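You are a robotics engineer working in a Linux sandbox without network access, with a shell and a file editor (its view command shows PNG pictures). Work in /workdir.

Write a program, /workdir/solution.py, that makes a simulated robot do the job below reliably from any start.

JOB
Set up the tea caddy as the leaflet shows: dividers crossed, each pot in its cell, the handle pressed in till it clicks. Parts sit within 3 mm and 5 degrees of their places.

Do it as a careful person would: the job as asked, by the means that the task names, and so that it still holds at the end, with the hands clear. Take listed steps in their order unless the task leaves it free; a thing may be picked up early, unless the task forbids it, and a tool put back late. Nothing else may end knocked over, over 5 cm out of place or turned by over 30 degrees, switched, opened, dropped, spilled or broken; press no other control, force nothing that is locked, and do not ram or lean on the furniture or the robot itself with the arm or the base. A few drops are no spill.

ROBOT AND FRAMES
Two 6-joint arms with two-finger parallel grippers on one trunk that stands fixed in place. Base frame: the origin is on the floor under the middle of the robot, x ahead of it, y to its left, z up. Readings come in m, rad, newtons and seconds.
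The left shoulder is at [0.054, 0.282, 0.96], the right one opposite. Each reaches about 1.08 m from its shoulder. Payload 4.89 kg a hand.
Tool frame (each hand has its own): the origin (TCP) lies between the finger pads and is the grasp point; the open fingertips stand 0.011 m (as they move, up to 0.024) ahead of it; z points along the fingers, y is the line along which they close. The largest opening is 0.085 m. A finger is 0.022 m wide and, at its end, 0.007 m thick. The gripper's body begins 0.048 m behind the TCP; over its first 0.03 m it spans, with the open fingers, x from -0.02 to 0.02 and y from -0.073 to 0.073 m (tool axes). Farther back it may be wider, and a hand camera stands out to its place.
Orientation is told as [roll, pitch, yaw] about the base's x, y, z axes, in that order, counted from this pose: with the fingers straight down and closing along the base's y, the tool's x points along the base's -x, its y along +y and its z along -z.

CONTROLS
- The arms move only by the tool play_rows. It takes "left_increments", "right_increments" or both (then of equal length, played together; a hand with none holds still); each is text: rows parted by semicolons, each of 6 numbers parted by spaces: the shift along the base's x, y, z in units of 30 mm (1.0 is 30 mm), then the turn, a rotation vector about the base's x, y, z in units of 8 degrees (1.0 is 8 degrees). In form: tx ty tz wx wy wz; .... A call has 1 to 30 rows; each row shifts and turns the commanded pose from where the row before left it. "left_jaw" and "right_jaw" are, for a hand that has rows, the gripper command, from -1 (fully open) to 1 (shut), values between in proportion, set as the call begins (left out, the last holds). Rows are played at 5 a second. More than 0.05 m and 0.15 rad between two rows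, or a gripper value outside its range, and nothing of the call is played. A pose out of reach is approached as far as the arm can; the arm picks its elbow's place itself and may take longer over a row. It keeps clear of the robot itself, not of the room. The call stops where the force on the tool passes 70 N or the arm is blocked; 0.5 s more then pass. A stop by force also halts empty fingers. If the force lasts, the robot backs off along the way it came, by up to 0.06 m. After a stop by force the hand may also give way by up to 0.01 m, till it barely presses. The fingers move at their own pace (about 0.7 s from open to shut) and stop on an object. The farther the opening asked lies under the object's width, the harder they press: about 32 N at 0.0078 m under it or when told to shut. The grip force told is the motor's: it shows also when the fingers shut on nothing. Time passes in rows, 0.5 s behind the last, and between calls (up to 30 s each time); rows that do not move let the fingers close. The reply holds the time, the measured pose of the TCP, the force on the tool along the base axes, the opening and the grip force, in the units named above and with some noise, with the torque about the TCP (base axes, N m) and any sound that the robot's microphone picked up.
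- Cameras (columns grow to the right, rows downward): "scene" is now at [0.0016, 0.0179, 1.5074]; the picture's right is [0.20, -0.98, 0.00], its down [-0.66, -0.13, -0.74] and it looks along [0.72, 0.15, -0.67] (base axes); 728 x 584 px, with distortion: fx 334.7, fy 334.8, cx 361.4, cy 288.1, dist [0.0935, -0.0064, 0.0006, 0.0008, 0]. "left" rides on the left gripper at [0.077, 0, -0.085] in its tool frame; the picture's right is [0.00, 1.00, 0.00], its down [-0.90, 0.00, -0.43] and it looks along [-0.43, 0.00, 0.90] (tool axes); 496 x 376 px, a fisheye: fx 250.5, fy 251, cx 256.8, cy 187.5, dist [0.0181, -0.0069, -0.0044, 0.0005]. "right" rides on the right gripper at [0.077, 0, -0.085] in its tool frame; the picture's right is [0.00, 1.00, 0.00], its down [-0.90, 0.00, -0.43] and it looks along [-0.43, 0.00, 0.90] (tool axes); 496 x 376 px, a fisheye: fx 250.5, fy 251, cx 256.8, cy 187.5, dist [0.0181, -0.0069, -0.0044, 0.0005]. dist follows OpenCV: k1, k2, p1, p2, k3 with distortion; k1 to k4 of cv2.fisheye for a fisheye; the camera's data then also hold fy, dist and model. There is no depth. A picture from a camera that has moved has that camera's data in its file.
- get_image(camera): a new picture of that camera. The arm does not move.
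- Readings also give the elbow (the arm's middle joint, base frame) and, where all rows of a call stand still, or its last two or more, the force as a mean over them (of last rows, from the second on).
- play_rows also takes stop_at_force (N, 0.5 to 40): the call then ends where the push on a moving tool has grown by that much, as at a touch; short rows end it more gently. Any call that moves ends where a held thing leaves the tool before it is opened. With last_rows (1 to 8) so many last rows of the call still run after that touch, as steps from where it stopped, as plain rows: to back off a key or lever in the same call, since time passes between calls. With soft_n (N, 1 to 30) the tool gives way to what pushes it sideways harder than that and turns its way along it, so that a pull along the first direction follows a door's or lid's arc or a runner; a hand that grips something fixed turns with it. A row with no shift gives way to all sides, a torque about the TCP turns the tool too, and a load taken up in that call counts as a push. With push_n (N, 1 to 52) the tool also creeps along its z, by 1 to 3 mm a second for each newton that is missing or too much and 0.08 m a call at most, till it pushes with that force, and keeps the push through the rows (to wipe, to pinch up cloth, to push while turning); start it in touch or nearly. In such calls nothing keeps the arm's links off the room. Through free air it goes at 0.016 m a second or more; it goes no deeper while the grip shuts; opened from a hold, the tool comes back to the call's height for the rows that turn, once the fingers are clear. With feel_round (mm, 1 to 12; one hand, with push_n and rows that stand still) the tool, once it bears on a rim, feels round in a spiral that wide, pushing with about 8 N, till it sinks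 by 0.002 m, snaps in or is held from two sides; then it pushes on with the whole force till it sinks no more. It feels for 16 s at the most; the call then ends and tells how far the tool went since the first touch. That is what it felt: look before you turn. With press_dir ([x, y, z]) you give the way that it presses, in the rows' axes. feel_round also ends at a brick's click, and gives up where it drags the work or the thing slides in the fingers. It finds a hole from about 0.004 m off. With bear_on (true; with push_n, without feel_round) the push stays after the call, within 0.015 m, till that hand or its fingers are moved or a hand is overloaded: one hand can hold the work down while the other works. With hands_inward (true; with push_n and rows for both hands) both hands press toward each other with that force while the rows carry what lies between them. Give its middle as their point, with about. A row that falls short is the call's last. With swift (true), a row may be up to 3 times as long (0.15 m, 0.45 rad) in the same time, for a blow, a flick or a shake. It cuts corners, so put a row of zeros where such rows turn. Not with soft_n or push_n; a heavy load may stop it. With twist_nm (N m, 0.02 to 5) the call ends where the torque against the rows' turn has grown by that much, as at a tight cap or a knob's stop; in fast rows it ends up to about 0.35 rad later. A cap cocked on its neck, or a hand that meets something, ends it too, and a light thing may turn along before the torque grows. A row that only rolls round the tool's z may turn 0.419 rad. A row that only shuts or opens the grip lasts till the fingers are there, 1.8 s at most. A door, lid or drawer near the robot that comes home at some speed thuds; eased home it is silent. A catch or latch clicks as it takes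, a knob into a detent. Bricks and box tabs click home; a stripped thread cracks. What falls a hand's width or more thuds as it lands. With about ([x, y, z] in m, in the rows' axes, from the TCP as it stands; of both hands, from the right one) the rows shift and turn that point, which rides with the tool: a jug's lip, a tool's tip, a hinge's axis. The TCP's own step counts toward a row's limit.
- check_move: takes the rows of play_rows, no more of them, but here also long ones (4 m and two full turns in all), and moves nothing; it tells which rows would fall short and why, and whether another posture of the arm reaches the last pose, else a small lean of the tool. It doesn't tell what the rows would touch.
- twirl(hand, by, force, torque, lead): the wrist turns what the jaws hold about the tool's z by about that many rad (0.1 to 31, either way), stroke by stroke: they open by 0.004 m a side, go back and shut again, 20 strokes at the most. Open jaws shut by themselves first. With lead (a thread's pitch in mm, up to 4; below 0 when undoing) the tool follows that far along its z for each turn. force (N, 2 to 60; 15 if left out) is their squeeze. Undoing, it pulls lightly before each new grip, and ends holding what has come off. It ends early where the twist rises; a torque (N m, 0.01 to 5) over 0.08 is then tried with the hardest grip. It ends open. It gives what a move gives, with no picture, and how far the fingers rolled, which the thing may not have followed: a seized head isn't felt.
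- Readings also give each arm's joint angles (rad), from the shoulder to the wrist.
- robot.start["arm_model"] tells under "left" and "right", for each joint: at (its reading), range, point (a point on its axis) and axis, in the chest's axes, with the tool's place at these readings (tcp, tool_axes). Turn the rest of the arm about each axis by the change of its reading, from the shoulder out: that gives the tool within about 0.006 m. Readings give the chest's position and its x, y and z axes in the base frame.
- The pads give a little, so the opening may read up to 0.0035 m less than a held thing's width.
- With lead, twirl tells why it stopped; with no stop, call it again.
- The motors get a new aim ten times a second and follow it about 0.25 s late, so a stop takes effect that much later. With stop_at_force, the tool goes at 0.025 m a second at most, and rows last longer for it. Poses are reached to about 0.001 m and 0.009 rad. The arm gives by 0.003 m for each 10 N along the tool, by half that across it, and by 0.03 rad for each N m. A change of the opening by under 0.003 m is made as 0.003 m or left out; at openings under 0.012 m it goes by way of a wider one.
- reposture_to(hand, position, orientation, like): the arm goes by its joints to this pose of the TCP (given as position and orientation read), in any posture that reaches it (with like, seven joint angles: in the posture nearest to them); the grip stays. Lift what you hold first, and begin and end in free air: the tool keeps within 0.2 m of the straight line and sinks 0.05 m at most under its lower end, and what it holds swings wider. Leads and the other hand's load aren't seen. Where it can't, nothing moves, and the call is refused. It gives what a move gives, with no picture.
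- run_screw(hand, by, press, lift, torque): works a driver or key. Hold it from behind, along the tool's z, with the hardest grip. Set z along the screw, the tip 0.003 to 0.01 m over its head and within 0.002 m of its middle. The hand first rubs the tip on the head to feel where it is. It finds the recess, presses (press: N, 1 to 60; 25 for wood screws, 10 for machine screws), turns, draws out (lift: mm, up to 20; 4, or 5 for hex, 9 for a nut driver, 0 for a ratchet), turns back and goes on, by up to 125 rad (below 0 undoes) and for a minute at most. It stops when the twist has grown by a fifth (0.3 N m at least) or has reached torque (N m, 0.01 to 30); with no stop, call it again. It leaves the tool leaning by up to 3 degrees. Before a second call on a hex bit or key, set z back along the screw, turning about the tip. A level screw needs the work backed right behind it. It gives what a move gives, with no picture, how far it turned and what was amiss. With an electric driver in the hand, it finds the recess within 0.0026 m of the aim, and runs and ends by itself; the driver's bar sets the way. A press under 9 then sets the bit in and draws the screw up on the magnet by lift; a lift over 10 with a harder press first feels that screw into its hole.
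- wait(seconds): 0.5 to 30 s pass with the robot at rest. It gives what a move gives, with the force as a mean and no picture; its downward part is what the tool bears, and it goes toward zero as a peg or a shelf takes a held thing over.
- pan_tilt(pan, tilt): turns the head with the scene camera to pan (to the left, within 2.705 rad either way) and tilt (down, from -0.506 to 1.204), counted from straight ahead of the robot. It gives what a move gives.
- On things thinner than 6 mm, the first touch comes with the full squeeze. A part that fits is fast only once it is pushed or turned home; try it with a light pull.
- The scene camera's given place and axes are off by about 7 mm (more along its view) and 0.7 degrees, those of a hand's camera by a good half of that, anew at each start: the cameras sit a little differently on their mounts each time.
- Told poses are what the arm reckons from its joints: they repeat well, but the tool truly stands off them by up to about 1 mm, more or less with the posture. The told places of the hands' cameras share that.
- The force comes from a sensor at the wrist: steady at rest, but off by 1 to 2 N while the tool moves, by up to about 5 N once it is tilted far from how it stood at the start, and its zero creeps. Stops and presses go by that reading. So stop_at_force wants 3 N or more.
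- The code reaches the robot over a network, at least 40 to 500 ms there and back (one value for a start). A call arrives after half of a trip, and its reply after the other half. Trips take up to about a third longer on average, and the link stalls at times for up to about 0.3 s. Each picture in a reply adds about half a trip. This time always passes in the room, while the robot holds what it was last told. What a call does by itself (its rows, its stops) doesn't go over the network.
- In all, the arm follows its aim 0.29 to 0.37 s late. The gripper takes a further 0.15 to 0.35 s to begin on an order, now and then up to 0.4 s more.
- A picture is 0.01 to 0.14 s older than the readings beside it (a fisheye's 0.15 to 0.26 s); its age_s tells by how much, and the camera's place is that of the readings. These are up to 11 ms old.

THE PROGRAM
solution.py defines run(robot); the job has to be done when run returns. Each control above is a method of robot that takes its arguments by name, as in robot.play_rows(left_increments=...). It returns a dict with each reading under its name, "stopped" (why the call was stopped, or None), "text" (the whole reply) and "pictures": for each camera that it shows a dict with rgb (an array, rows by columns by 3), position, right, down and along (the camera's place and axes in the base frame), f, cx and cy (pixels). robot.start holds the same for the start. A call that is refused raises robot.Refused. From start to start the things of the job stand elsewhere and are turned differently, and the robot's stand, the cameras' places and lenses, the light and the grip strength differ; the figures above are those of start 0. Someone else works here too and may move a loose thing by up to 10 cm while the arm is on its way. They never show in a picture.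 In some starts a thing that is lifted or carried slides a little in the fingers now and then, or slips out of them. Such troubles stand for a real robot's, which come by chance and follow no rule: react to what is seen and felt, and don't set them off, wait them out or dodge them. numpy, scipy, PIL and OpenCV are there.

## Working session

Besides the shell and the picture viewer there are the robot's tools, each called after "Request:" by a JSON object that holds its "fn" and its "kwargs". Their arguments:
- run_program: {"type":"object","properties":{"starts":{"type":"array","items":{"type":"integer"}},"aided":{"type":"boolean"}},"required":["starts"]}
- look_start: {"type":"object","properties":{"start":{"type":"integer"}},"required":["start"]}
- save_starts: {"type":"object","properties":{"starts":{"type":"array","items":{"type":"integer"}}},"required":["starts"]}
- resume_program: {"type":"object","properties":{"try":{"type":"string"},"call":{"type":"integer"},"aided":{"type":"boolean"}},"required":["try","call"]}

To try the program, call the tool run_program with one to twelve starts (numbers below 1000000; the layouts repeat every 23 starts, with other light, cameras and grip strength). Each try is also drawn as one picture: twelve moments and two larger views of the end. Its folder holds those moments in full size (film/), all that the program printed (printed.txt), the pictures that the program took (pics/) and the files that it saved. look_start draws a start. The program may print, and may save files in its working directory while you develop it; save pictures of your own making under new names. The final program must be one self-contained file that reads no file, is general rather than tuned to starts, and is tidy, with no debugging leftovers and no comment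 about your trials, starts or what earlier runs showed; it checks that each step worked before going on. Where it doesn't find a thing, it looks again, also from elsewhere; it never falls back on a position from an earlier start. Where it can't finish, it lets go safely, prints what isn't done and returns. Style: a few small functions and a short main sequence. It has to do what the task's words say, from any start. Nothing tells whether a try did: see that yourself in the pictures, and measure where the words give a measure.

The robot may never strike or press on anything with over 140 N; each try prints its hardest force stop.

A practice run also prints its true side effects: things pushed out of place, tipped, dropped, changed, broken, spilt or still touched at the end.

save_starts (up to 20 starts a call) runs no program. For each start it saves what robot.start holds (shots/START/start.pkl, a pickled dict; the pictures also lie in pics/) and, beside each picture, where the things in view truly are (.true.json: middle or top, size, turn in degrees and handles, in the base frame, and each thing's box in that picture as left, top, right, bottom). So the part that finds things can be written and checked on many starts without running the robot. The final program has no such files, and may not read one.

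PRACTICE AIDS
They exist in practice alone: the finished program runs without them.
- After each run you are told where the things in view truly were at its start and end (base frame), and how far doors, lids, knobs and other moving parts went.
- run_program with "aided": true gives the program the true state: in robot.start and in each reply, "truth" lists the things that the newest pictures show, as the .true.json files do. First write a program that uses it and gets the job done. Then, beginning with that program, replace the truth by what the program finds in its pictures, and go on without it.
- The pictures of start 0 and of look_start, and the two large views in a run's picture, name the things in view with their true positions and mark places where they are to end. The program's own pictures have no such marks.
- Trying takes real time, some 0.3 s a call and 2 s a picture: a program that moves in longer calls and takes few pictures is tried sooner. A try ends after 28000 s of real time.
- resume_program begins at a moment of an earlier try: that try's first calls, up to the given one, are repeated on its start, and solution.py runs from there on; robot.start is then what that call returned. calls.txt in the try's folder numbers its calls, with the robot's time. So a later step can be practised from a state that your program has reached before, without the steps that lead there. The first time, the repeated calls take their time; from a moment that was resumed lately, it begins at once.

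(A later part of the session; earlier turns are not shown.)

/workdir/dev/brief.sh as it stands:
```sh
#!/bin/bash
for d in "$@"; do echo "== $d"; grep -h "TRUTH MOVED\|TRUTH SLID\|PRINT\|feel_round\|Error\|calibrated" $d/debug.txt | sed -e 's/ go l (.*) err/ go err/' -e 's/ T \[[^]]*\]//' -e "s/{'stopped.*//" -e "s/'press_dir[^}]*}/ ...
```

Request:
{"fn": "run_program", "kwargs": {"starts": [14,15,16,18,20,22], "aided": true}}

```text
start 14: the program ran to its end; ended at 418 s after 187 calls; force stops 0; side effects: none; picture: runs/017_start14/film.png
truly, at the start (base frame, m): tea caddy middle [0.724, 0.129, 0.766], turned 137.0 degrees; short divider middle [0.776, 0.357, 0.769], turned 5.0 degrees; short divider middle [0.779, 0.322, 0.769], turned 5.0 degrees; long divider middle [0.772, 0.392, 0.769], turned 5.0 degrees; tea pot middle [0.801, -0.097, 0.777], turned -31.0 degrees; sugar pot middle [0.917, 0.224, 0.777], turned 100.0 degrees; cardamom pot middle [0.651, -0.078, 0.777], turned 43.0 degrees; ginger pot middle [0.998, -0.134, 0.777], turned -14.0 degrees; coffee pot middle [0.93, 0.116, 0.777], turned 77.0 degrees; milk powder pot middle [0.906, 0.009, 0.777], turned -120.0 degrees; caddy handle middle [0.768, 0.432, 0.804], turned 5.0 degrees; chai carton middle [0.655, -0.205, 0.751], turned -86.0 degrees; cocoa carton middle [0.733, -0.201, 0.75], turned -95.0 degrees; green mailer left inner wall middle [0.732, -0.299, 0.741], turned to -0.0 degrees (shut 90.0, open 0.0); green mailer left front ear middle [0.653, -0.373, 0.741], turned to -0.0 degrees (shut 90.0, open 0.0); toffee carton middle [0.811, -0.205, 0.75], turned -87.0 degrees
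truly, at the end (base frame, m): tea caddy middle [0.724, 0.129, 0.766], turned 137.0 degrees; short divider middle [0.702, 0.149, 0.771], turned 46.0 degrees; short divider middle [0.745, 0.109, 0.771], turned 47.0 degrees; long divider middle [0.724, 0.129, 0.771], turned -44.0 degrees; tea pot middle [0.747, 0.067, 0.787], turned -1.0 degrees; sugar pot middle [0.705, 0.107, 0.787], turned 88.0 degrees; cardamom pot middle [0.661, 0.147, 0.787], turned 63.0 degrees; ginger pot middle [0.787, 0.11, 0.787], turned 49.0 degrees; coffee pot middle [0.745, 0.15, 0.787], turned 85.0 degrees; milk powder pot middle [0.701, 0.191, 0.787], turned -91.0 degrees; caddy handle middle [0.724, 0.129, 0.814], turned -44.0 degrees; green mailer left front ear middle [0.653, -0.373, 0.741], turned to -0.0 degrees (shut 90.0, open 0.0); chai carton middle [0.655, -0.205, 0.751], turned -86.0 degrees; green mailer front wall middle [0.652, -0.48, 0.741], turned to 0.0 degrees (shut 90.0, open 0.0); green mailer left wall top middle [0.732, -0.33, 0.741], turned to -0.0 degrees (shut 90.0, open 0.0); green mailer left outer wall middle [0.732, -0.363, 0.741], turned to -0.0 degrees (shut 90.0, open 0.0)
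truly, parts that move: green mailer left inner wall turns from 90 (shut) to 0 (open) degrees: -0 at the start, -0 to -0 on the way, -0 at the end; green mailer left front ear turns from 90 (shut) to 0 (open) degrees: -0 at the start, -0 to -0 on the way, -0 at the end; green mailer front wall turns from 90 (shut) to 0 (open) degrees: 0 at the start, 0 to 0 on the way, 0 at the end; green mailer left wall top turns from 90 (shut) to 0 (open) degrees: -0 at the start, -0 to -0 on the way, -0 at the end; green mailer left outer wall turns from 90 (shut) to 0 (open) degrees: -0 at the start, -0 to -0 on the way, -0 at the end; green mailer left lid wing turns from 90 (shut) to 0 (open) degrees: 0 at the start, 0 to 0 on the way, 0 at the end; green mailer left back ear turns from 90 (shut) to 0 (open) degrees: 0 at the start, 0 to 0 on the way, 0 at the end

start 15: the program ran to its end; ended at 493 s after 219 calls; force stops 0; side effects: none; picture: runs/017_start15/film.png
truly, at the start (base frame, m): tea caddy middle [0.786, 0.085, 0.766], turned -5.0 degrees; short divider middle [0.765, 0.308, 0.769], turned -6.0 degrees; short divider middle [0.761, 0.273, 0.769], turned -6.0 degrees; long divider middle [0.769, 0.343, 0.769], turned -6.0 degrees; tea pot middle [0.8, -0.043, 0.777], turned 93.0 degrees; sugar pot middle [0.977, 0.073, 0.777], turned 55.0 degrees; cardamom pot middle [0.716, -0.159, 0.777], turned -52.0 degrees; ginger pot middle [0.704, -0.064, 0.777], turned -70.0 degrees; coffee pot middle [0.904, -0.056, 0.777], turned -55.0 degrees; milk powder pot middle [0.969, 0.202, 0.777], turned -32.0 degrees; caddy handle middle [0.774, 0.382, 0.804], turned -6.0 degrees; chai carton middle [0.705, -0.255, 0.751], turned -86.0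 degrees; divider rack middle [0.768, 0.332, 0.75], turned -96.0 degrees; cocoa carton middle [0.783, -0.251, 0.75], turned -95.0 degrees; green mailer left inner wall middle [0.782, -0.349, 0.741], turned to -0.0 degrees (shut 90.0, open 0.0); green mailer left front ear middle [0.703, -0.423, 0.741], turned to -0.0 degrees (shut 90.0, open 0.0)
truly, at the end (base frame, m): tea caddy middle [0.786, 0.085, 0.766], turned -5.0 degrees; short divider middle [0.816, 0.083, 0.771], turned 86.0 degrees; short divider middle [0.757, 0.087, 0.771], turned -95.0 degrees; long divider middle [0.787, 0.085, 0.771], turned -5.0 degrees; tea pot middle [0.731, 0.12, 0.787], turned 93.0 degrees; sugar pot middle [0.789, 0.114, 0.787], turned 44.0 degrees; cardamom pot middle [0.848, 0.109, 0.787], turned -44.0 degrees; ginger pot middle [0.726, 0.059, 0.787], turned -91.0 degrees; coffee pot middle [0.783, 0.055, 0.787], turned -8.0 degrees; milk powder pot middle [0.844, 0.05, 0.787], turned -75.0 degrees; caddy handle middle [0.786, 0.085, 0.814], turned -5.0 degrees; chai carton middle [0.705, -0.255, 0.751], turned -86.0 degrees; green mailer left front ear middle [0.703, -0.423, 0.741], turned to -0.0 degrees (shut 90.0, open 0.0); green mailer front wall middle [0.702, -0.53, 0.741], turned to 0.0 degrees (shut 90.0, open 0.0)
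truly, parts that move: green mailer left inner wall turns from 90 (shut) to 0 (open) degrees: -0 at the start, -0 to -0 on the way, -0 at the end; green mailer left front ear turns from 90 (shut) to 0 (open) degrees: -0 at the start, -0 to -0 on the way, -0 at the end; green mailer front wall turns from 90 (shut) to 0 (open) degrees: 0 at the start, 0 to 0 on the way, 0 at the end; green mailer left wall top turns from 90 (shut) to 0 (open) degrees: -0 at the start, -0 to -0 on the way, -0 at the end
Trying again: the second short divider slipped out.

start 16: the program ran to its end; ended at 439 s after 190 calls; force stops 0; side effects: none; picture: runs/017_start16/film.png
truly, at the start (base frame, m): tea caddy middle [0.828, 0.098, 0.766], turned -11.0 degrees; short divider middle [0.794, 0.305, 0.769], turned 21.0 degrees; short divider middle [0.807, 0.273, 0.769], turned 21.0 degrees; long divider middle [0.782, 0.338, 0.769], turned 21.0 degrees; tea pot middle [0.65, -0.109, 0.777], turned 82.0 degrees; sugar pot middle [0.658, 0.0, 0.777], turned -29.0 degrees; cardamom pot middle [0.857, -0.047, 0.777], turned 160.0 degrees; ginger pot middle [0.769, -0.108, 0.777], turned 98.0 degrees; coffee pot middle [0.948, -0.141, 0.777], turned 115.0 degrees; milk powder pot middle [0.849, -0.129, 0.777], turned -93.0 degrees; caddy handle middle [0.767, 0.375, 0.804], turned 21.0 degrees; chai carton middle [0.705, -0.255, 0.751], turned -86.0 degrees; cocoa carton middle [0.783, -0.251, 0.75], turned -95.0 degrees; divider rack middle [0.786, 0.328, 0.75], turned -69.0 degrees; green mailer left inner wall middle [0.782, -0.349, 0.741], turned to -0.0 degrees (shut 90.0, open 0.0); toffee carton middle [0.861, -0.255, 0.75], turned -87.0 degrees
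truly, at the end (base frame, m): tea caddy middle [0.828, 0.098, 0.766], turned -11.0 degrees; short divider middle [0.857, 0.093, 0.771], turned -101.0 degrees; short divider middle [0.799, 0.104, 0.771], turned -101.0 degrees; long divider middle [0.829, 0.098, 0.771], turned -11.0 degrees; tea pot middle [0.776, 0.138, 0.787], turned 100.0 degrees; sugar pot middle [0.835, 0.127, 0.787], turned -19.0 degrees; cardamom pot middle [0.891, 0.115, 0.787], turned -179.0 degrees; ginger pot middle [0.765, 0.079, 0.787], turned 62.0 degrees; coffee pot middle [0.822, 0.069, 0.787], turned 166.0 degrees; milk powder pot middle [0.88, 0.058, 0.787], turned -44.0 degrees; caddy handle middle [0.828, 0.098, 0.814], turned -11.0 degrees; green mailer left front ear middle [0.703, -0.423, 0.741], turned to -0.0 degrees (shut 90.0, open 0.0)
truly, parts that move: green mailer left inner wall turns from 90 (shut) to 0 (open) degrees: -0 at the start, -0 to -0 on the way, -0 at the end; green mailer left front ear turns from 90 (shut) to 0 (open) degrees: -0 at the start, -0 to -0 on the way, -0 at the end; green mailer left wall top turns from 90 (shut) to 0 (open) degrees: -0 at the start, -0 to -0 on the way, -0 at the end
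Trying again: the tea pot is not where it was.

start 18: the program ran to its end; ended at 497 s after 204 calls; force stops 0; side effects: none; picture: runs/017_start18/film.png
truly, at the start (base frame, m): tea caddy middle [0.864, 0.23, 0.766], turned 85.0 degrees; short divider middle [0.812, 0.412, 0.769], turned 0.0 degrees; short divider middle [0.812, 0.377, 0.769], turned 0.0 degrees; long divider middle [0.812, 0.447, 0.769], turned 0.0 degrees; tea pot middle [0.783, 0.027, 0.777], turned -179.0 degrees; sugar pot middle [0.965, 0.027, 0.777], turned -113.0 degrees; cardamom pot middle [0.686, -0.007, 0.777], turned 146.0 degrees; ginger pot middle [0.698, 0.285, 0.777], turned 75.0 degrees; coffee pot middle [0.884, 0.044, 0.777], turned -94.0 degrees; milk powder pot middle [0.703, 0.184, 0.777], turned 125.0 degrees; caddy handle middle [0.813, 0.487, 0.804], turned 0.0 degrees; chai carton middle [0.705, -0.155, 0.751], turned -86.0 degrees; divider rack middle [0.812, 0.436, 0.75], turned -90.0 degrees; cocoa carton middle [0.783, -0.151, 0.75], turned -95.0 degrees; green mailer left front ear middle [0.703, -0.323, 0.741], turned to -0.0 degrees (shut 90.0, open 0.0); green mailer left inner wall middle [0.782, -0.249, 0.741], turned to -0.0 degrees (shut 90.0, open 0.0)
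truly, at the end (base frame, m): tea caddy middle [0.864, 0.23, 0.766], turned 85.0 degrees; short divider middle [0.812, 0.409, 0.769], turned 0.0 degrees; short divider middle [0.862, 0.2, 0.771], turned -5.0 degrees; long divider middle [0.815, 0.429, 0.769], turned 5.0 degrees; tea pot middle [0.829, 0.174, 0.787], turned 147.0 degrees; sugar pot middle [0.834, 0.233, 0.787], turned -68.0 degrees; cardamom pot middle [0.839, 0.291, 0.787], turned 160.0 degrees; ginger pot middle [0.887, 0.169, 0.787], turned 27.0 degrees; coffee pot middle [0.893, 0.227, 0.787], turned -142.0 degrees; milk powder pot middle [0.899, 0.285, 0.787], turned 124.0 degrees; caddy handle middle [0.864, 0.23, 0.814], turned 85.0 degrees; green mailer left front ear middle [0.703, -0.323, 0.741], turned to -0.0 degrees (shut 90.0, open 0.0)
truly, parts that move: green mailer left front ear turns from 90 (shut) to 0 (open) degrees: -0 at the start, -0 to -0 on the way, -0 at the end; green mailer left inner wall turns from 90 (shut) to 0 (open) degrees: -0 at the start, -0 to -0 on the way, -0 at the end; green mailer left wall top turns from 90 (shut) to 0 (open) degrees: -0 at the start, -0 to -0 on the way, -0 at the end
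Trying again: the second short divider slipped out.
STUCK no way was found to move the second short divider
Trying again: the long divider slipped out.
STUCK no way was found to move the long divider
Trying again: the coffee pot slipped out.

start 20: the program ran to its end; ended at 89 s after 33 calls; force stops 0; side effects: none; picture: runs/017_start20/film.png
truly, at the start (base frame, m): tea caddy middle [0.83, 0.09, 0.766], turned -90.0 degrees; short divider middle [0.882, 0.302, 0.769], turned -14.0 degrees; short divider middle [0.873, 0.268, 0.769], turned -14.0 degrees; long divider middle [0.89, 0.336, 0.769], turned -14.0 degrees; tea pot middle [0.685, -0.053, 0.777], turned 87.0 degrees; sugar pot middle [0.841, -0.093, 0.777], turned 107.0 degrees; cardamom pot middle [0.761, -0.081, 0.777], turned -62.0 degrees; ginger pot middle [0.68, 0.065, 0.777], turned 100.0 degrees; coffee pot middle [0.987, -0.029, 0.777], turned 11.0 degrees; milk powder pot middle [0.689, 0.19, 0.777], turned -39.0 degrees; caddy handle middle [0.899, 0.375, 0.804], turned -14.0 degrees; chai carton middle [0.705, -0.255, 0.751], turned -86.0 degrees; cocoa carton middle [0.783, -0.251, 0.75], turned -95.0 degrees; divider rack middle [0.887, 0.325, 0.75], turned -104.0 degrees; green mailer left front ear middle [0.703, -0.423, 0.741], turned to -0.0 degrees (shut 90.0, open 0.0); green mailer left inner wall middle [0.782, -0.349, 0.741], turned to -0.0 degrees (shut 90.0, open 0.0)
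truly, at the end (base frame, m): tea caddy middle [0.83, 0.09, 0.766], turned -90.0 degrees; short divider middle [0.882, 0.302, 0.769], turned -14.0 degrees; short divider middle [0.873, 0.268, 0.769], turned -14.0 degrees; long divider middle [0.89, 0.336, 0.769], turned -14.0 degrees; tea pot middle [0.685, -0.053, 0.777], turned 87.0 degrees; sugar pot middle [0.841, -0.093, 0.777], turned 107.0 degrees; cardamom pot middle [0.761, -0.081, 0.777], turned -62.0 degrees; ginger pot middle [0.68, 0.065, 0.777], turned 100.0 degrees; coffee pot middle [0.987, -0.029, 0.777], turned 11.0 degrees; milk powder pot middle [0.689, 0.19, 0.777], turned -39.0 degrees; caddy handle middle [0.899, 0.375, 0.804], turned -14.0 degrees; green mailer left front ear middle [0.703, -0.423, 0.741], turned to -0.0 degrees (shut 90.0, open 0.0); chai carton middle [0.705, -0.255, 0.751], turned -86.0 degrees; green mailer front wall middle [0.702, -0.53, 0.741], turned to 0.0 degrees (shut 90.0, open 0.0)
truly, parts that move: green mailer left front ear turns from 90 (shut) to 0 (open) degrees: -0 at the start, -0 to -0 on the way, -0 at the end; green mailer left inner wall turns from 90 (shut) to 0 (open) degrees: -0 at the start, -0 to -0 on the way, -0 at the end; green mailer front wall turns from 90 (shut) to 0 (open) degrees: 0 at the start, 0 to 0 on the way, 0 at the end
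Stopped, as the caddy could not be measured. Not in place: first short divider, second short divider, long divider, cardamom pot, sugar pot, tea pot, milk powder pot, coffee pot, ginger pot, handle.

start 22: the program ran to its end; ended at 375 s after 182 calls; force stops 0; side effects: none; picture: runs/017_start22/film.png
truly, at the start (base frame, m): tea caddy middle [0.922, 0.139, 0.766], turned -91.0 degrees; short divider middle [0.788, 0.338, 0.769], turned -18.0 degrees; short divider middle [0.777, 0.305, 0.769], turned -18.0 degrees; long divider middle [0.799, 0.371, 0.769], turned -18.0 degrees; tea pot middle [0.803, 0.134, 0.777], turned -70.0 degrees; sugar pot middle [0.911, -0.117, 0.777], turned 23.0 degrees; cardamom pot middle [0.92, -0.016, 0.777], turned 83.0 degrees; ginger pot middle [0.692, 0.164, 0.777], turned -97.0 degrees; coffee pot middle [0.785, 0.039, 0.777], turned -51.0 degrees; milk powder pot middle [1.001, -0.083, 0.777], turned -20.0 degrees; caddy handle middle [0.811, 0.409, 0.804], turned -18.0 degrees; divider rack middle [0.795, 0.361, 0.75], turned -108.0 degrees
truly, at the end (base frame, m): tea caddy middle [0.922, 0.139, 0.766], turned -91.0 degrees; short divider middle [0.922, 0.109, 0.771], turned -1.0 degrees; short divider middle [0.922, 0.168, 0.771], turned -1.0 degrees; long divider middle [0.923, 0.139, 0.771], turned -91.0 degrees; tea pot middle [0.952, 0.198, 0.787], turned -102.0 degrees; sugar pot middle [0.951, 0.139, 0.787], turned 29.0 degrees; cardamom pot middle [0.95, 0.08, 0.787], turned 100.0 degrees; ginger pot middle [0.895, 0.197, 0.787], turned -133.0 degrees; coffee pot middle [0.893, 0.139, 0.787], turned -78.0 degrees; milk powder pot middle [0.892, 0.079, 0.787], turned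 -7.0 degrees; caddy handle middle [0.922, 0.139, 0.814], turned -91.0 degrees
truly, parts that move: green mailer left inner wall turns from 90 (shut) to 0 (open) degrees: -0 at the start, -0 to -0 on the way, -0 at the end
```

```bash
cd /workdir; W=220 dev/brief.sh runs/017_start{14,15,16,18,20,22}; grep -h "TUMBLED" runs/017*/debug.txt | cut -c1-260
```

```text
== runs/017_start14
[9 31.2s cpu13] calibrated left (3.8 1.6 -3.0 | -0.05 0.18 -0.37) caddy (723.9 129.8 740.0 | 0.00 -0.00 -43.35) [0.75 0.65 0.69 0.73]
[99 225.4s cpu26]     TRUTH MOVED tea pot [801. -97. 777.] -31.0 -> [859. -47. 777.] -23.0 tilt 0
[152 338.7s cpu34] calibrated right (1.1 3.3 -12.3 | 0.07 -0.10 -0.18) caddy (724.2 128.9 740.0 | 0.00 -0.00 136.68) [0.74 0.67 0.73 0.73]
[173 390.8s cpu36]     TRUTH SLID caddy handle [ 0.3 -1.  55.7] -> [ 0.5  0.2 60.4] tilt 0
lowered: 0.3 0.6 -1.1 -3.8 0.8 1.0 0.1 0.0 1.5 1.1 -1.4
weak: 9:ginger_pot_r0.02=0.00 49:rack_r0.02=0.48 49:rack_r0.13=0.48 49:rack_r0.02=0.48 100:tea_pot_r0.02=0.00 148:caddy_r0.02=0.38 148:caddy_r0.13=0.38 148:caddy_r0.02=0.38 152:caddy_r0.02=0.41 152:caddy_r0.13=0.41 152:caddy_r0.02=0.41
[187 417.7s cpu38] rss
== runs/017_start15
[9 27.0s cpu10] calibrated left (-2.8 3.4 1.3 | 0.36 0.05 -0.22) caddy (785.9 84.4 740.0 | -0.00 0.00 -4.70) [0.8  0.83 0.74 0.85]
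[23 60.8s cpu13]     TRUTH SLID short divider1 [ 0.  -0.5 21.1] -> [ 0.   0.1 25. ] tilt 0
[33] PRINT Trying again: the second short divider slipped out.
[57 145.9s cpu27]     TRUTH SLID short divider0 [14.1  0.1 11.6] -> [-46.   -0.9  26.3] tilt 57
[68 175.1s cpu28]     TRUTH SLID short divider0 [-46.   -0.9  26.3] -> [ 2.1 -0.6 27. ] tilt 5
lowered: 0.3 0.2 -0.9 -1.2 0.6 0.2 0.7 0.6 -0.6 0.4 0.8
weak: 54:cardamom_pot_r0.02=0.17 54:cardamom_pot_r0.13=0.19 54:cardamom_pot_r0.02=0.17 64:cardamom_pot_r0.02=0.00 64:cardamom_pot_r0.13=0.06 64:cardamom_pot_r0.02=0.00 64:ginger_pot_r0.02=0.31 64:ginger_pot_r0.13=0.31 64:ginger_pot_r0.02=0.31
[219 492.8s cpu46] rss
== runs/017_start16
[9 31.0s cpu13] calibrated left (-0.1 6.2 1.3 | -0.52 -0.28 -0.13) caddy (828.9 97.4 740.0 | 0.00 -0.00 -11.03) [0.67 0.81 0.76 0.86]
[50 129.4s cpu20]     TRUTH SLID caddy handle [ 0.5  0.8 56.3] -> [ 1.2  0.6 60.4] tilt 0
[103] PRINT Trying again: the tea pot is not where it was.
lowered: -0.2 0.4 -0.5 -0.3 -0.4 -0.0 0.2 -0.3 -0.2 0.6 0.6
weak: 9:tea_pot_r0.02=0.00 88:tea_pot_r0.00=0.19 103:tea_pot_r0.00=0.36
[190 439.0s cpu41] rss
== runs/017_start18
[9 31.3s cpu13] calibrated left (-1.9 1.1 -4.9 | 0.01 0.01 0.04) caddy (863.7 229.4 740.0 | -0.00 0.00 85.04) [0.65 0.78 0.78 0.79]
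[31] PRINT Trying again: the second short divider slipped out.
[43] PRINT STUCK no way was found to move the second short divider
[60 158.9s cpu32]     TRUTH MOVED short divider0 [812. 413. 769.] 0.0 -> [812. 409. 769.] 0.0 tilt 0
[61] PRINT Trying again: the long divider slipped out.
[73] PRINT STUCK no way was found to move the long divider
[142] PRINT Trying again: the coffee pot slipped out.
lowered: 0.0 -1.2 0.2 0.9 -0.6 -0.5 0.3 0.1 1.7
weak: 9:cardamom_pot_r0.02=0.00 55:second_short_divider_r0.00=0.43 67:second_short_divider_r0.00=0.38 73:second_short_divider_r0.00=0.43 185:second_short_divider_r0.00=0.46
[204 496.7s cpu59] rss
== runs/017_start20
[31] PRINT Stopped, as the caddy could not be measured. Not in place: first short divider, second short divider, long divider, cardamom pot, sugar pot, tea pot, milk powder pot, coffee pot, ginger pot, handle.
lowered:
weak: 3:caddy_r0.02=0.27 3:caddy_r0.13=0.27 3:caddy_r0.02=0.27 5:caddy_r0.02=0.25 5:caddy_r0.13=0.23 5:caddy_r0.02=0.25 7:caddy_r0.02=0.38 7:caddy_r0.13=0.38 7:caddy_r0.02=0.38 9:caddy_r0.02=0.35 9:caddy_r0.13=0.35 9:caddy_r0.02=0.35
[33 89.4s cpu25] rss 2
== runs/017_start22
[11 31.3s cpu13] calibrated left (1.0 -1.8 -0.7 | 0.04 0.22 0.33) caddy (922.5 139.4 740.0 | 0.00 0.00 89.45) [0.67 0.78 0.82 0.77]
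[74 159.6s cpu23]   go err [  0.3  -0.2 -20.4] [ 3. -4.  1.] F [-0.3, 0.3, 1.8] w 4.8 36.1 {'push_n': 6, 'feel_round': 2,  stopped in row 2 (left hand): it sank and bears again, or is held from two sides; the comm {'the 
[111 232.3s cpu26]     TRUTH SLID tea pot [ 3.7 -0.5 45.4] -> [ 3.9 -0.5 49.4] tilt 1
[168 348.6s cpu32]     TRUTH SLID caddy handle [12.3 -1.5 56.4] -> [13.1 -0.2 63.5] tilt 1
lowered: 0.1 -0.0 -0.8 19.2 -1.2 -0.2 -0.4 1.1 0.2 0.3 1.3 1.4
weak: 0:caddy_r0.50=0.49 92:sugar_pot_r0.02=0.48 92:sugar_pot_r0.13=0.48 92:sugar_pot_r0.02=0.48
[182 375.1s cpu34] rss
[45 105.3s cpu25] TUMBLED second short divider 0.78 (812.1 109.8 773.4 | 80.39 22.45 -44.68) middle [798.5  94.2 776.6] views 4 truth [(array([799.,  95., 777.]), -45.0, 83), (array([756.,  87., 771.]), -95.0, 0)]
[115 263.5s cpu33] TUMBLED tea pot 0.71 (650.4 -110.6 739.1 | 1.08 0.19 122.44) middle [ 650.9 -110.2  776.1] views 4 truth [(array([ 650., -109.,  777.]), 82.0, 0)]
[43 109.7s cpu28] TUMBLED second short divider 0.71 (812.0 409.3 748.8 | -7.85 0.25 -0.44) middle [812.1 412.2 769.6] views 4 truth [(array([812., 413., 769.]), 0.0, 8), (array([862., 200., 771.]), -5.0, 0)]
[73 187.3s cpu38] TUMBLED long divider 0.72 (814.4 428.0 748.3 | -0.25 0.18 4.73) middle [814.5 428.1 769.3] views 4 truth [(array([815., 429., 769.]), 5.0, 0)]
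[154 372.6s cpu53] TUMBLED coffee pot 0.53 (882.0 61.6 756.2 | 51.99 -20.78 -166.47) middle [883.   91.9 777.5] views 4 truth [(array([883.,  93., 779.]), -72.0, 57)]
```

```bash
cd /workdir; grep -v " go [lr] " runs/017_start20/debug.txt | cut -c1-200 | head -50
```

```text
[0 0.0s cpu3]   match caddy r0.50 0.59 (840.9 89.4 740.1 | 0.00 -0.00 -90.23) d [ 840.9   89.4 9740.1]
[0 0.0s cpu5]   match rack r0.50 0.62 (900.6 326.5 740.2 | 0.00 -0.00 -14.32) d [ 900.6  326.5 9740.2]
[0 0.0s cpu5]   match cardamom pot r0.50 0.72 (754.6 -86.1 732.4 | -0.61 -0.76 9.58) d [ 754.6  -86.1 9732.4]
[0 0.0s cpu6]   match sugar pot r0.50 0.63 (850.6 -93.6 740.0 | 0.00 0.00 6.60) d [ 850.6  -93.6 9740. ]
[0 0.0s cpu7]   match tea pot r0.50 0.68 (692.4 -52.9 740.0 | -0.00 -0.00 5.46) d [ 692.4  -52.9 9740. ]
[0 0.0s cpu7]   match milk powder pot r0.50 0.75 (698.4 191.1 740.0 | -0.00 -0.00 6.51) d [ 698.4  191.1 9740. ]
[0 0.0s cpu8]   match coffee pot r0.50 0.66 (999.8 -30.4 740.0 | -0.00 -0.00 4.46) d [ 999.8  -30.4 9740. ]
[0 0.0s cpu8]   match ginger pot r0.50 0.76 (688.4 66.8 740.0 | 0.00 -0.00 -4.80) d [ 688.4   66.8 9740. ]
[3 14.2s cpu9]   match caddy r0.02 0.27 (826.1 80.7 735.7 | 0.05 -2.45 -89.73) d [-14.8  -8.7  -4.4]
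[3 14.2s cpu9]   match caddy r0.13 0.27 (826.1 80.7 735.7 | 0.05 -2.45 -89.73) d [-14.8  -8.7  -4.4]
[3 14.2s cpu10]   match caddy r0.02 0.27 (826.1 80.7 735.7 | 0.05 -2.45 -89.73) d [-14.8  -8.7  -4.4]
[5 19.6s cpu10]   match caddy r0.02 0.25 (827.2 82.2 734.2 | -1.80 -0.95 -86.73) d [-13.7  -7.2  -5.9]
[5 19.6s cpu11]   match caddy r0.13 0.23 (837.7 87.1 741.4 | -0.40 -0.75 -90.64) d [-3.2 -2.3  1.3]
[5 19.6s cpu11]   match caddy r0.02 0.25 (827.2 82.2 734.2 | -1.80 -0.95 -86.73) d [-13.7  -7.2  -5.9]
[7 24.8s cpu11]   match caddy r0.02 0.38 (831.1 94.1 732.0 | 0.10 2.37 -89.87) d [-9.8  4.7 -8.1]
[7 24.8s cpu12]   match caddy r0.13 0.38 (831.1 94.1 732.0 | 0.10 2.37 -89.87) d [-9.8  4.7 -8.1]
[7 24.8s cpu12]   match caddy r0.02 0.38 (831.1 94.1 732.0 | 0.10 2.37 -89.87) d [-9.8  4.7 -8.1]
[9 29.8s cpu12]   match caddy r0.02 0.35 (838.8 86.8 733.9 | 0.26 -0.39 -89.65) d [ 7.7 -7.3  1.9]
[9 29.8s cpu13]   match caddy r0.13 0.35 (838.8 86.8 733.9 | 0.26 -0.39 -89.65) d [ 7.7 -7.3  1.9]
[9 29.8s cpu13]   match caddy r0.02 0.35 (838.8 86.8 733.9 | 0.26 -0.39 -89.65) d [ 7.7 -7.3  1.9]
[11 34.3s cpu14]   match caddy r0.30 0.50 (832.0 85.7 723.7 | 2.37 -0.10 -89.82) d [ 0.9 -8.4 -8.3]
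[13 38.3s cpu14]   match caddy r0.02 0.37 (825.9 85.9 731.8 | 0.38 -0.59 -89.65) d [-6.1  0.2  8.1]
[13 38.3s cpu14]   match caddy r0.13 0.37 (825.9 85.9 731.8 | 0.38 -0.59 -89.65) d [-6.1  0.2  8.1]
[13 38.3s cpu14]   match caddy r0.02 0.37 (825.9 85.9 731.8 | 0.38 -0.59 -89.65) d [-6.1  0.2  8.1]
[15 43.4s cpu15]   match caddy r0.02 0.39 (830.1 86.3 729.6 | -1.26 -0.01 -89.52) d [ 4.2  0.4 -2.2]
[15 43.4s cpu15]   match caddy r0.13 0.39 (830.1 86.3 729.6 | -1.26 -0.01 -89.52) d [ 4.2  0.4 -2.2]
[15 43.4s cpu15]   match caddy r0.02 0.39 (830.1 86.3 729.6 | -1.26 -0.01 -89.52) d [ 4.2  0.4 -2.2]
[17 48.4s cpu16]   match caddy r0.02 0.33 (830.6 87.4 741.3 | -0.45 -0.01 -89.91) d [ 0.4  1.  11.6]
[17 48.4s cpu16]   match caddy r0.13 0.33 (830.6 87.4 741.3 | -0.45 -0.01 -89.91) d [ 0.4  1.  11.6]
[17 48.4s cpu16]   match caddy r0.02 0.33 (830.6 87.4 741.3 | -0.45 -0.01 -89.91) d [ 0.4  1.  11.6]
[19 53.1s cpu17]   match caddy r0.02 0.27 (830.0 85.9 737.6 | -1.09 0.36 -89.59) d [-0.1 -0.4  7.9]
[19 53.1s cpu17]   match caddy r0.13 0.27 (830.0 85.9 737.6 | -1.09 0.36 -89.59) d [-0.1 -0.4  7.9]
[19 53.1s cpu17]   match caddy r0.02 0.27 (830.0 85.9 737.6 | -1.09 0.36 -89.59) d [-0.1 -0.4  7.9]
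[21 57.7s cpu18]   match caddy r0.30 0.77 (833.1 85.3 721.2 | -0.07 -0.58 -89.90) d [ 3.  -1.1 -8.4]
[23 61.9s cpu19]   match caddy r0.02 0.29 (826.7 88.1 735.0 | -2.57 0.40 -89.47) d [-6.4  2.9 13.8]
[23 61.9s cpu19]   match caddy r0.13 0.29 (826.7 88.1 735.0 | -2.57 0.40 -89.47) d [-6.4  2.9 13.8]
[23 61.9s cpu20]   match caddy r0.02 0.29 (826.7 88.1 735.0 | -2.57 0.40 -89.47) d [-6.4  2.9 13.8]
[25 67.4s cpu20]   match caddy r0.02 0.34 (827.8 87.8 731.6 | -1.68 0.43 -89.17) d [-5.3  2.5 10.4]
[25 67.4s cpu21]   match caddy r0.13 0.33 (836.2 86.4 734.4 | 0.11 0.21 -89.24) d [ 3.1  1.1 13.3]
[25 67.4s cpu21]   match caddy r0.02 0.34 (827.8 87.8 731.6 | -1.68 0.43 -89.17) d [-5.3  2.5 10.4]
[27 73.0s cpu22]   match caddy r0.02 0.35 (828.3 93.0 730.7 | 0.66 1.42 -89.74) d [-4.8  7.7  9.5]
[27 73.0s cpu22]   match caddy r0.13 0.35 (828.3 93.0 730.7 | 0.66 1.42 -89.74) d [-4.8  7.7  9.5]
[27 73.0s cpu23]   match caddy r0.02 0.35 (828.3 93.0 730.7 | 0.66 1.42 -89.74) d [-4.8  7.7  9.5]
[29 78.2s cpu23]   match caddy r0.02 0.31 (833.1 86.2 735.9 | -2.87 -0.09 -89.45) d [-0.   1.  14.7]
[29 78.2s cpu24]   match caddy r0.13 0.31 (833.1 86.2 735.9 | -2.87 -0.09 -89.45) d [-0.   1.  14.7]
[29 78.2s cpu24]   match caddy r0.02 0.31 (833.1 86.2 735.9 | -2.87 -0.09 -89.45) d [-0.   1.  14.7]
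[31 83.2s cpu25]   match caddy r0.30 0.76 (833.2 85.5 721.3 | -0.09 -0.50 -89.84) d [0.1 0.3 0.1]
[31] PRINT Stopped, as the caddy could not be measured. Not in place: first short divider, second short divider, long divider, cardamom pot, sugar pot, tea pot, milk powder pot, coffee pot, ginger pot
[33 89.4s cpu25] rss 224
```

```bash
cd /workdir; awk -F'[][ ]' '$2>=22 && $2<=82' runs/017_start15/debug.txt | sed -e "s/{'stopped.*//" -e 's/ T \[[^]]*\]//' -e 's/ cpu[0-9]*//' | grep -v "match\|^\[3[4-9]\|^\[4[0-4]" | cut -c1-250; grep -h calibrated runs/0{08,09,1}*/debug.txt | sed 's/.*calibrated//' | cut -c1-48 | sort -u | awk '{print $1,$2,$3,$4}' | tr '\n' ';'
```

```text
[22 54.0s]   go l (756.9 87.2 855.7 | 0.29 0.00 -94.95) err [ 0.  -0.3  0.5] [-0. -2. -3.] F [-0.2, -0.1, 0.1] w 4.8 29.9   
[23 60.8s]     TRUTH SLID short divider1 [ 0.  -0.5 21.1] -> [ 0.   0.1 25. ] tilt 0
[23 60.8s]   go l (756.9 87.0 797.4 | 0.36 0.00 -95.05) err [-0.2 -0.  -1.4] [-0. -1. -1.] F [0.0, 0.6, 1.7] w 4.8 29.4 {'stop_at_force': 4}  
[24 62.0s]   go l (756.9 87.0 789.6 | 0.36 0.00 -95.05) err [-0.3 -0.   6.4] [-0. -1. -1.] F [0.3, 0.4, 1.3] w 4.8 29.2 {'stop_at_force': 4} stopped in row 3 (left hand): the force on the tool changed by as much as was asked; the c 
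[24 62.0s] lowered to 0.3 mm over its seat
[25 64.0s]     TRUTH LEFT short divider1 [757.  87. 771.] -95.0 tilt 0
[25 64.0s]   go l (756.6 87.0 796.0 | 0.40 0.00 -95.11) err [0. 0. 0.] [0. 0. 0.] F [-0.2, 0.6, 0.3] w 14.7 0.0 {'left_jaw': 0.651764705882353}  
[26 66.3s]   go l (756.6 87.0 850.4 | 0.40 0.00 -95.11) err [-0.1  0.  -0.2] [-0. -0. -0.] F [-0.2, 0.3, -0.4] w 14.7 0.1   
[27 66.3s]   refine first short divider 0.74 (756.3 86.2 750.2 | 0.07 -0.01 -94.97) local (-29.4 -1.0 10.1 | 0.07 -0.01 -90.28)
[27 66.3s] PLAN second short divider ('left cost 0.81 w 5', '(0.0 -3.8 42.0 | 6.00 0.00 0.00)')
[28 70.8s]   go l (764.5 303.4 854.7 | 6.00 0.00 -6.12) err [ 0.  -0.5 -0.7] [-2.  2.  4.] F [-0.4, -0.3, 0.1] w 17.9 0.1 {'left_jaw': 0.5764705882352941}  
[29 70.8s]   refine second short divider 0.69 (764.8 306.0 748.1 | -0.63 0.00 -6.08) local (-0.3 -24.5 8.0 | -0.63 0.00 0.13)
[30 73.0s]   go l (764.2 299.7 851.7 | 6.00 0.00 -6.08) err [-0.1 -0.2  0.5] [-1.  2. -2.] F [-0.9, -0.1, 0.4] w 17.9 0.0   
[31 77.4s]   go l (764.4 302.2 790.4 | 5.94 0.07 -6.15) err [-0.1  0.3 -1.2] [-1.  1. -1.] F [-0.5, 0.4, 0.6] w 17.9 0.1 {'stop_at_force': 5}  
[32 79.5s]   go l (764.4 302.2 790.4 | 5.94 0.07 -6.15) err [-0.   0.5 -1. ] [ 1.  1. -1.] F [0.1, 1.5, 1.2] w 5.3 30.2 {'left_jaw': 1.0}  
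[32 79.5s] gripped second short divider w 5.3
[33 83.8s]     TRUTH LEFT short divider0 [799.  95. 777.] -45.0 tilt 83
[33 83.8s]   go l (815.1 82.4 867.4 | 0.00 0.00 -94.69) err [-0.2 -0.1 -0.2] [-3.  3.  2.] F [-0.1, 1.3, -0.1] w 0.0 26.0  stopped in row 19 (left hand): the held thing left the tool; the commanded pose is now the 
[33] PRINT Trying again: the second short divider slipped out.
[45 105.3s] TUMBLED second short divider 0.78 (812.1 109.8 773.4 | 80.39 22.45 -44.68) middle [798.5  94.2 776.6] views 4 truth [(array([799.,  95., 777.]), -45.0, 83), (array([756.,  87., 771.]), -95.0, 0)]
[45 105.3s] PLAN second short divider ('left cost 0.20 w 42', '(5.9 17.5 21.0 | -90.00 0.00 30.00)') ('right cost 0.14 w 5', '(-54.1 0.0 20.6 | 0.00 -30.00 0.00)') ('left cost 0.00 w 5', '(15.6 -0.0 43.6 | 0.00 -40.00 180.00)')
[46 120.0s]   go l (809.1 87.8 850.1 | -8.94 -7.18 -39.85) err [-0.2  0.  -0.7] [-2. -1. -1.] F [-0.4, 0.0, -0.1] w 58.4 0.0 {'left_jaw': -0.3647058823529412}  
[48 122.0s]   go l (811.4 90.4 850.1 | -8.80 -7.23 -40.03) err [-0.2 -0.3  0.4] [4. 2. 1.] F [0.4, 0.5, -0.1] w 58.4 0.1   
[49 126.2s]   go l (808.8 87.4 790.7 | -8.74 -7.08 -40.00) err [-0.2 -0.2  0.3] [1. 1. 0.] F [-1.0, 0.6, 0.1] w 58.4 0.0 {'stop_at_force': 5}  
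[50 128.3s]   go l (808.8 87.4 790.7 | -8.74 -7.08 -40.00) err [-0.1 -0.2  0.4] [1. 1. 0.] F [-0.9, 0.6, -0.1] w 42.1 31.7 {'left_jaw': 1.0}  
[50 128.3s] gripped second short divider w 42.1
[51 133.1s]   go l (747.4 26.4 882.5 | -34.72 15.89 21.57) err [ 0.5 -0.  -0.1] [-1.  3.  3.] F [0.6, 0.1, -1.8] w 42.1 31.8   
[52 136.2s]   go r (693.8 -47.3 989.4 | 34.56 16.04 -21.46) err [-0.3  0.  -0. ] [-4.  1. -1.] F [1.0, -1.9, -1.0] w 31.3 0.1 {'right_jaw': 0.2705882352941177}  
[53 138.2s]   go r (693.6 -13.7 945.9 | 34.56 16.04 -21.46) err [0.5 0.5 0.4] [ 6. -1.  1.] F [0.8, -2.1, -0.3] w 31.3 0.0   
[54 138.2s]   held second short divider (726.3 28.0 864.6 | 44.93 38.72 0.54) tool (5.7 18.1 20.6 | -89.66 0.09 29.25) pick 2 [0.57, 0.5, 0.62, 0.3, 0.45, 0.46, 0.09, 0.27, 0.19, 0.11, 0.02, -0.0]
[55 140.4s]   go r (693.3 -11.3 941.5 | 34.86 15.40 -20.95) err [-0.3  0.  -0.4] [-0.  0. -1.] F [1.0, -1.9, -0.6] w 31.3 0.1   
[56 143.5s]   go r (693.1 13.2 909.6 | 34.84 15.41 -21.00) err [ 0.4 -1.3 -0.5] [-0.  0. -0.] F [0.6, -1.8, -0.3] w 31.3 0.0 {'stop_at_force': 5}  
[57 145.9s]     TRUTH SLID short divider0 [14.1  0.1 11.6] -> [-46.   -0.9  26.3] tilt 57
[57 145.9s]   go r (693.1 13.2 909.6 | 34.84 15.41 -21.00) err [ 0.7  0.1 -0.2] [ 4. -3.  0.] F [1.6, -0.6, -0.2] w 4.8 28.7 {'right_jaw': 1.0}  
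[57 145.9s] gripped second short divider w 4.8
[58 148.0s]   go l (747.7 26.4 882.4 | -34.72 16.03 21.66) err [-0.  -0.2 -0.2] [-1. -6. -0.] F [1.1, 1.2, -0.4] w 68.1 0.2 {'left_jaw': -0.6000000000000001}  
[59 150.5s]   go l (747.5 87.6 961.3 | -34.83 15.81 21.62) err [0.3 0.1 0. ] [-0. -2. -0.] F [1.0, -0.3, -2.5] w 68.1 0.2   
[60 154.1s]   go l (432.2 378.8 1076.8 | 0.00 0.00 14.53) err [-0.7  0.4 -0.1] [3. 5. 4.] F [0.3, 0.8, -0.7] w 68.1 0.1   
[61 158.4s]   go r (720.0 -13.1 849.1 | 0.00 -35.00 90.00) err [ 0.3  0.1 -0.8] [-2.  4. -3.] F [0.9, -1.3, -0.4] w 4.8 29.2   
[62 163.4s]   go l (721.1 111.3 959.1 | -0.29 -35.11 -90.00) err [-0.5  0.1 -0.4] [-0. -2.  4.] F [0.7, 1.2, -0.9] w 28.1 0.1 {'left_jaw': 0.3411764705882352}  
[63 165.3s]   go l (720.8 79.7 914.1 | -0.29 -35.11 -90.00) err [ 0.4 -0.1 -0.1] [-0. -0. -3.] F [0.4, 0.3, -0.6] w 28.1 0.0   
[64 165.3s]   held second short divider (719.6 42.0 832.5 | 0.09 -4.89 90.43) tool (-53.5 -0.3 20.4 | 0.10 -30.00 -0.66) pick 0 [0.7, 0.62, 0.58, 0.59, 0.53, 0.49, 0.55, 0.51, 0.44, 0.47, 0.45, 0.46]
[65 167.8s]   go l (719.5 76.8 910.0 | -0.12 -35.11 -89.50) err [0.  0.3 0.4] [-0.  4. -1.] F [0.5, 0.7, -1.1] w 28.1 0.1   
[66 170.8s]   go l (719.6 54.0 877.5 | -0.30 -35.12 -89.42) err [-0.1 -0.2 -0.1] [-0. -0.  1.] F [0.1, 0.5, -0.3] w 28.1 0.1 {'stop_at_force': 5}  
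[67 173.1s]   go l (719.6 54.0 877.5 | -0.30 -35.12 -89.42) err [ 0.1 -0.2 -0.1] [-0. -0. -1.] F [1.6, 0.5, -0.6] w 5.3 29.4 {'left_jaw': 1.0}  
[67 173.1s] gripped second short divider w 5.3
[68 175.1s]     TRUTH SLID short divider0 [-46.   -0.9  26.3] -> [ 2.1 -0.6 27. ] tilt 5
[68 175.1s]   go r (720.2 -13.0 848.6 | 0.19 -34.93 89.78) err [-0.2  0.1 -0.2] [ 1. -7.  0.] F [1.3, -1.9, -0.5] w 30.8 0.0 {'right_jaw': 0.2705882352941177}  
[69 177.6s]   go r (719.8 -70.3 930.4 | -0.12 -34.98 89.97) err [ 0.2 -0.2 -0.1] [ 0. -2.  0.] F [0.9, -2.2, -1.0] w 30.8 0.0   
[70 182.4s]   go r (425.5 -338.1 1032.5 | 0.00 0.00 -8.22) err [-0.6 -0.9  0.3] [ 2.  3. -2.] F [0.6, 0.3, 0.3] w 30.8 0.1   
[71 184.2s]   go l (816.4 97.8 869.7 | -0.00 -40.00 -94.69) err [-1.   0.6  0.1] [ 1. -2.  5.] F [0.8, 0.3, -1.2] w 4.8 29.2   
[72 184.2s]   held second short divider (813.7 83.0 826.1 | -0.05 -0.07 85.79) tool (15.5 -0.6 43.7 | 0.05 -40.00 179.77) pick 0 [0.69, 0.67, 0.62, 0.62, 0.54, 0.52, 0.6, 0.53, 0.48, 0.55, 0.51, 0.47]
[73 186.4s]   go l (816.2 98.3 853.6 | 0.05 -40.00 -94.72) err [ 0.5  0.2 -0.4] [-4. -1. -5.] F [0.9, 1.2, -1.0] w 4.8 29.6   
[74 186.4s]   held second short divider (814.7 82.9 809.5 | -0.12 0.22 85.25) tool (15.5 -0.8 43.7 | 0.02 -40.00 179.74) pick 0 [0.69, 0.67, 0.63, 0.59, 0.56, 0.51, 0.57, 0.49, 0.43, 0.49, 0.44, 0.4]
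[75 188.6s]   go l (816.5 98.1 853.6 | 0.02 -40.00 -94.74) err [-0.1 -0.5 -0.1] [ 3. -0.  0.] F [1.1, 0.5, -1.6] w 4.8 29.3   
[76 190.2s]   go l (816.5 98.1 853.6 | 0.02 -40.00 -94.74) err [-0.2 -0.1  0.4] [-3. -3.  4.] F [0.6, 0.8, -0.9] w 4.8 29.0   
[77 191.7s]   go l (816.5 98.1 853.6 | 0.02 -40.00 -94.74) err [-0.3 -0.1 -0.5] [-2.  0. -5.] F [1.1, 1.0, -2.1] w 4.8 29.7   
[78 193.2s]   go l (816.5 98.1 853.6 | 0.02 -40.00 -94.74) err [ 0.9  0.2 -0. ] [-2.  2.  4.] F [1.0, 0.9, -1.6] w 4.8 29.8   
[79 200.0s]   go l (817.1 98.2 793.6 | -0.07 -40.07 -94.53) err [0.  0.2 0.2] [-1.  1.  1.] F [1.0, 0.4, -1.3] w 4.8 29.8 {'stop_at_force': 4}  
[80 201.2s]   go l (817.1 98.2 787.6 | -0.07 -40.07 -94.53) err [0.  0.4 6.2] [-1.  1.  1.] F [0.7, 0.3, -0.2] w 4.8 29.5 {'stop_at_force': 4} stopped in row 3 (left hand): the force on the tool changed by as much as was asked; the c 
[80 201.2s] lowered to 0.2 mm over its seat
[81 203.2s]     TRUTH LEFT short divider0 [816.  83. 771.] 86.0 tilt 0
[81 203.2s]   go l (817.1 98.6 793.8 | -0.11 -40.11 -94.42) err [0. 0. 0.] [0. 0. 0.] F [0.8, 0.2, -1.3] w 14.7 0.1 {'left_jaw': 0.651764705882353}  
[82 205.5s]   go l (817.1 98.6 848.1 | -0.11 -40.11 -94.42) err [-0.6 -0.1 -0.4] [-0.  0. -0.] F [1.0, 0.7, -2.3] w 14.7 0.1   
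left (-0.1 6.2 1.3;left (-0.4 0.9 -0.8;left (-1.9 1.1 -4.9;left (-2.6 0.7 -2.1;left (-2.8 3.4 1.3;left (-2.9 1.1 3.7;left (-4.8 0.1 0.6;left (0.5 -1.6 -1.6;left (0.6 2.2 -9.4;left (1.0 -1.8 -0.7;left (1.0 -2.0 -0.7;left (1.9 3.7 -7.3;left (2.2 3.1 -2.1;left (2.5 1.0 -2.9;left (2.5 3.0 -0.4;left (3.8 1.6 -3.0;left (4.2 1.6 -3.0;right (-0.1 3.5 -12.3;right (0.0 3.4 -12.3;right (0.7 3.7 -12.3;right (1.1 3.3 -12.3;grep: runs/008*/debug.txt: No such file or directory
grep: runs/009*/debug.txt: No such file or directory
```

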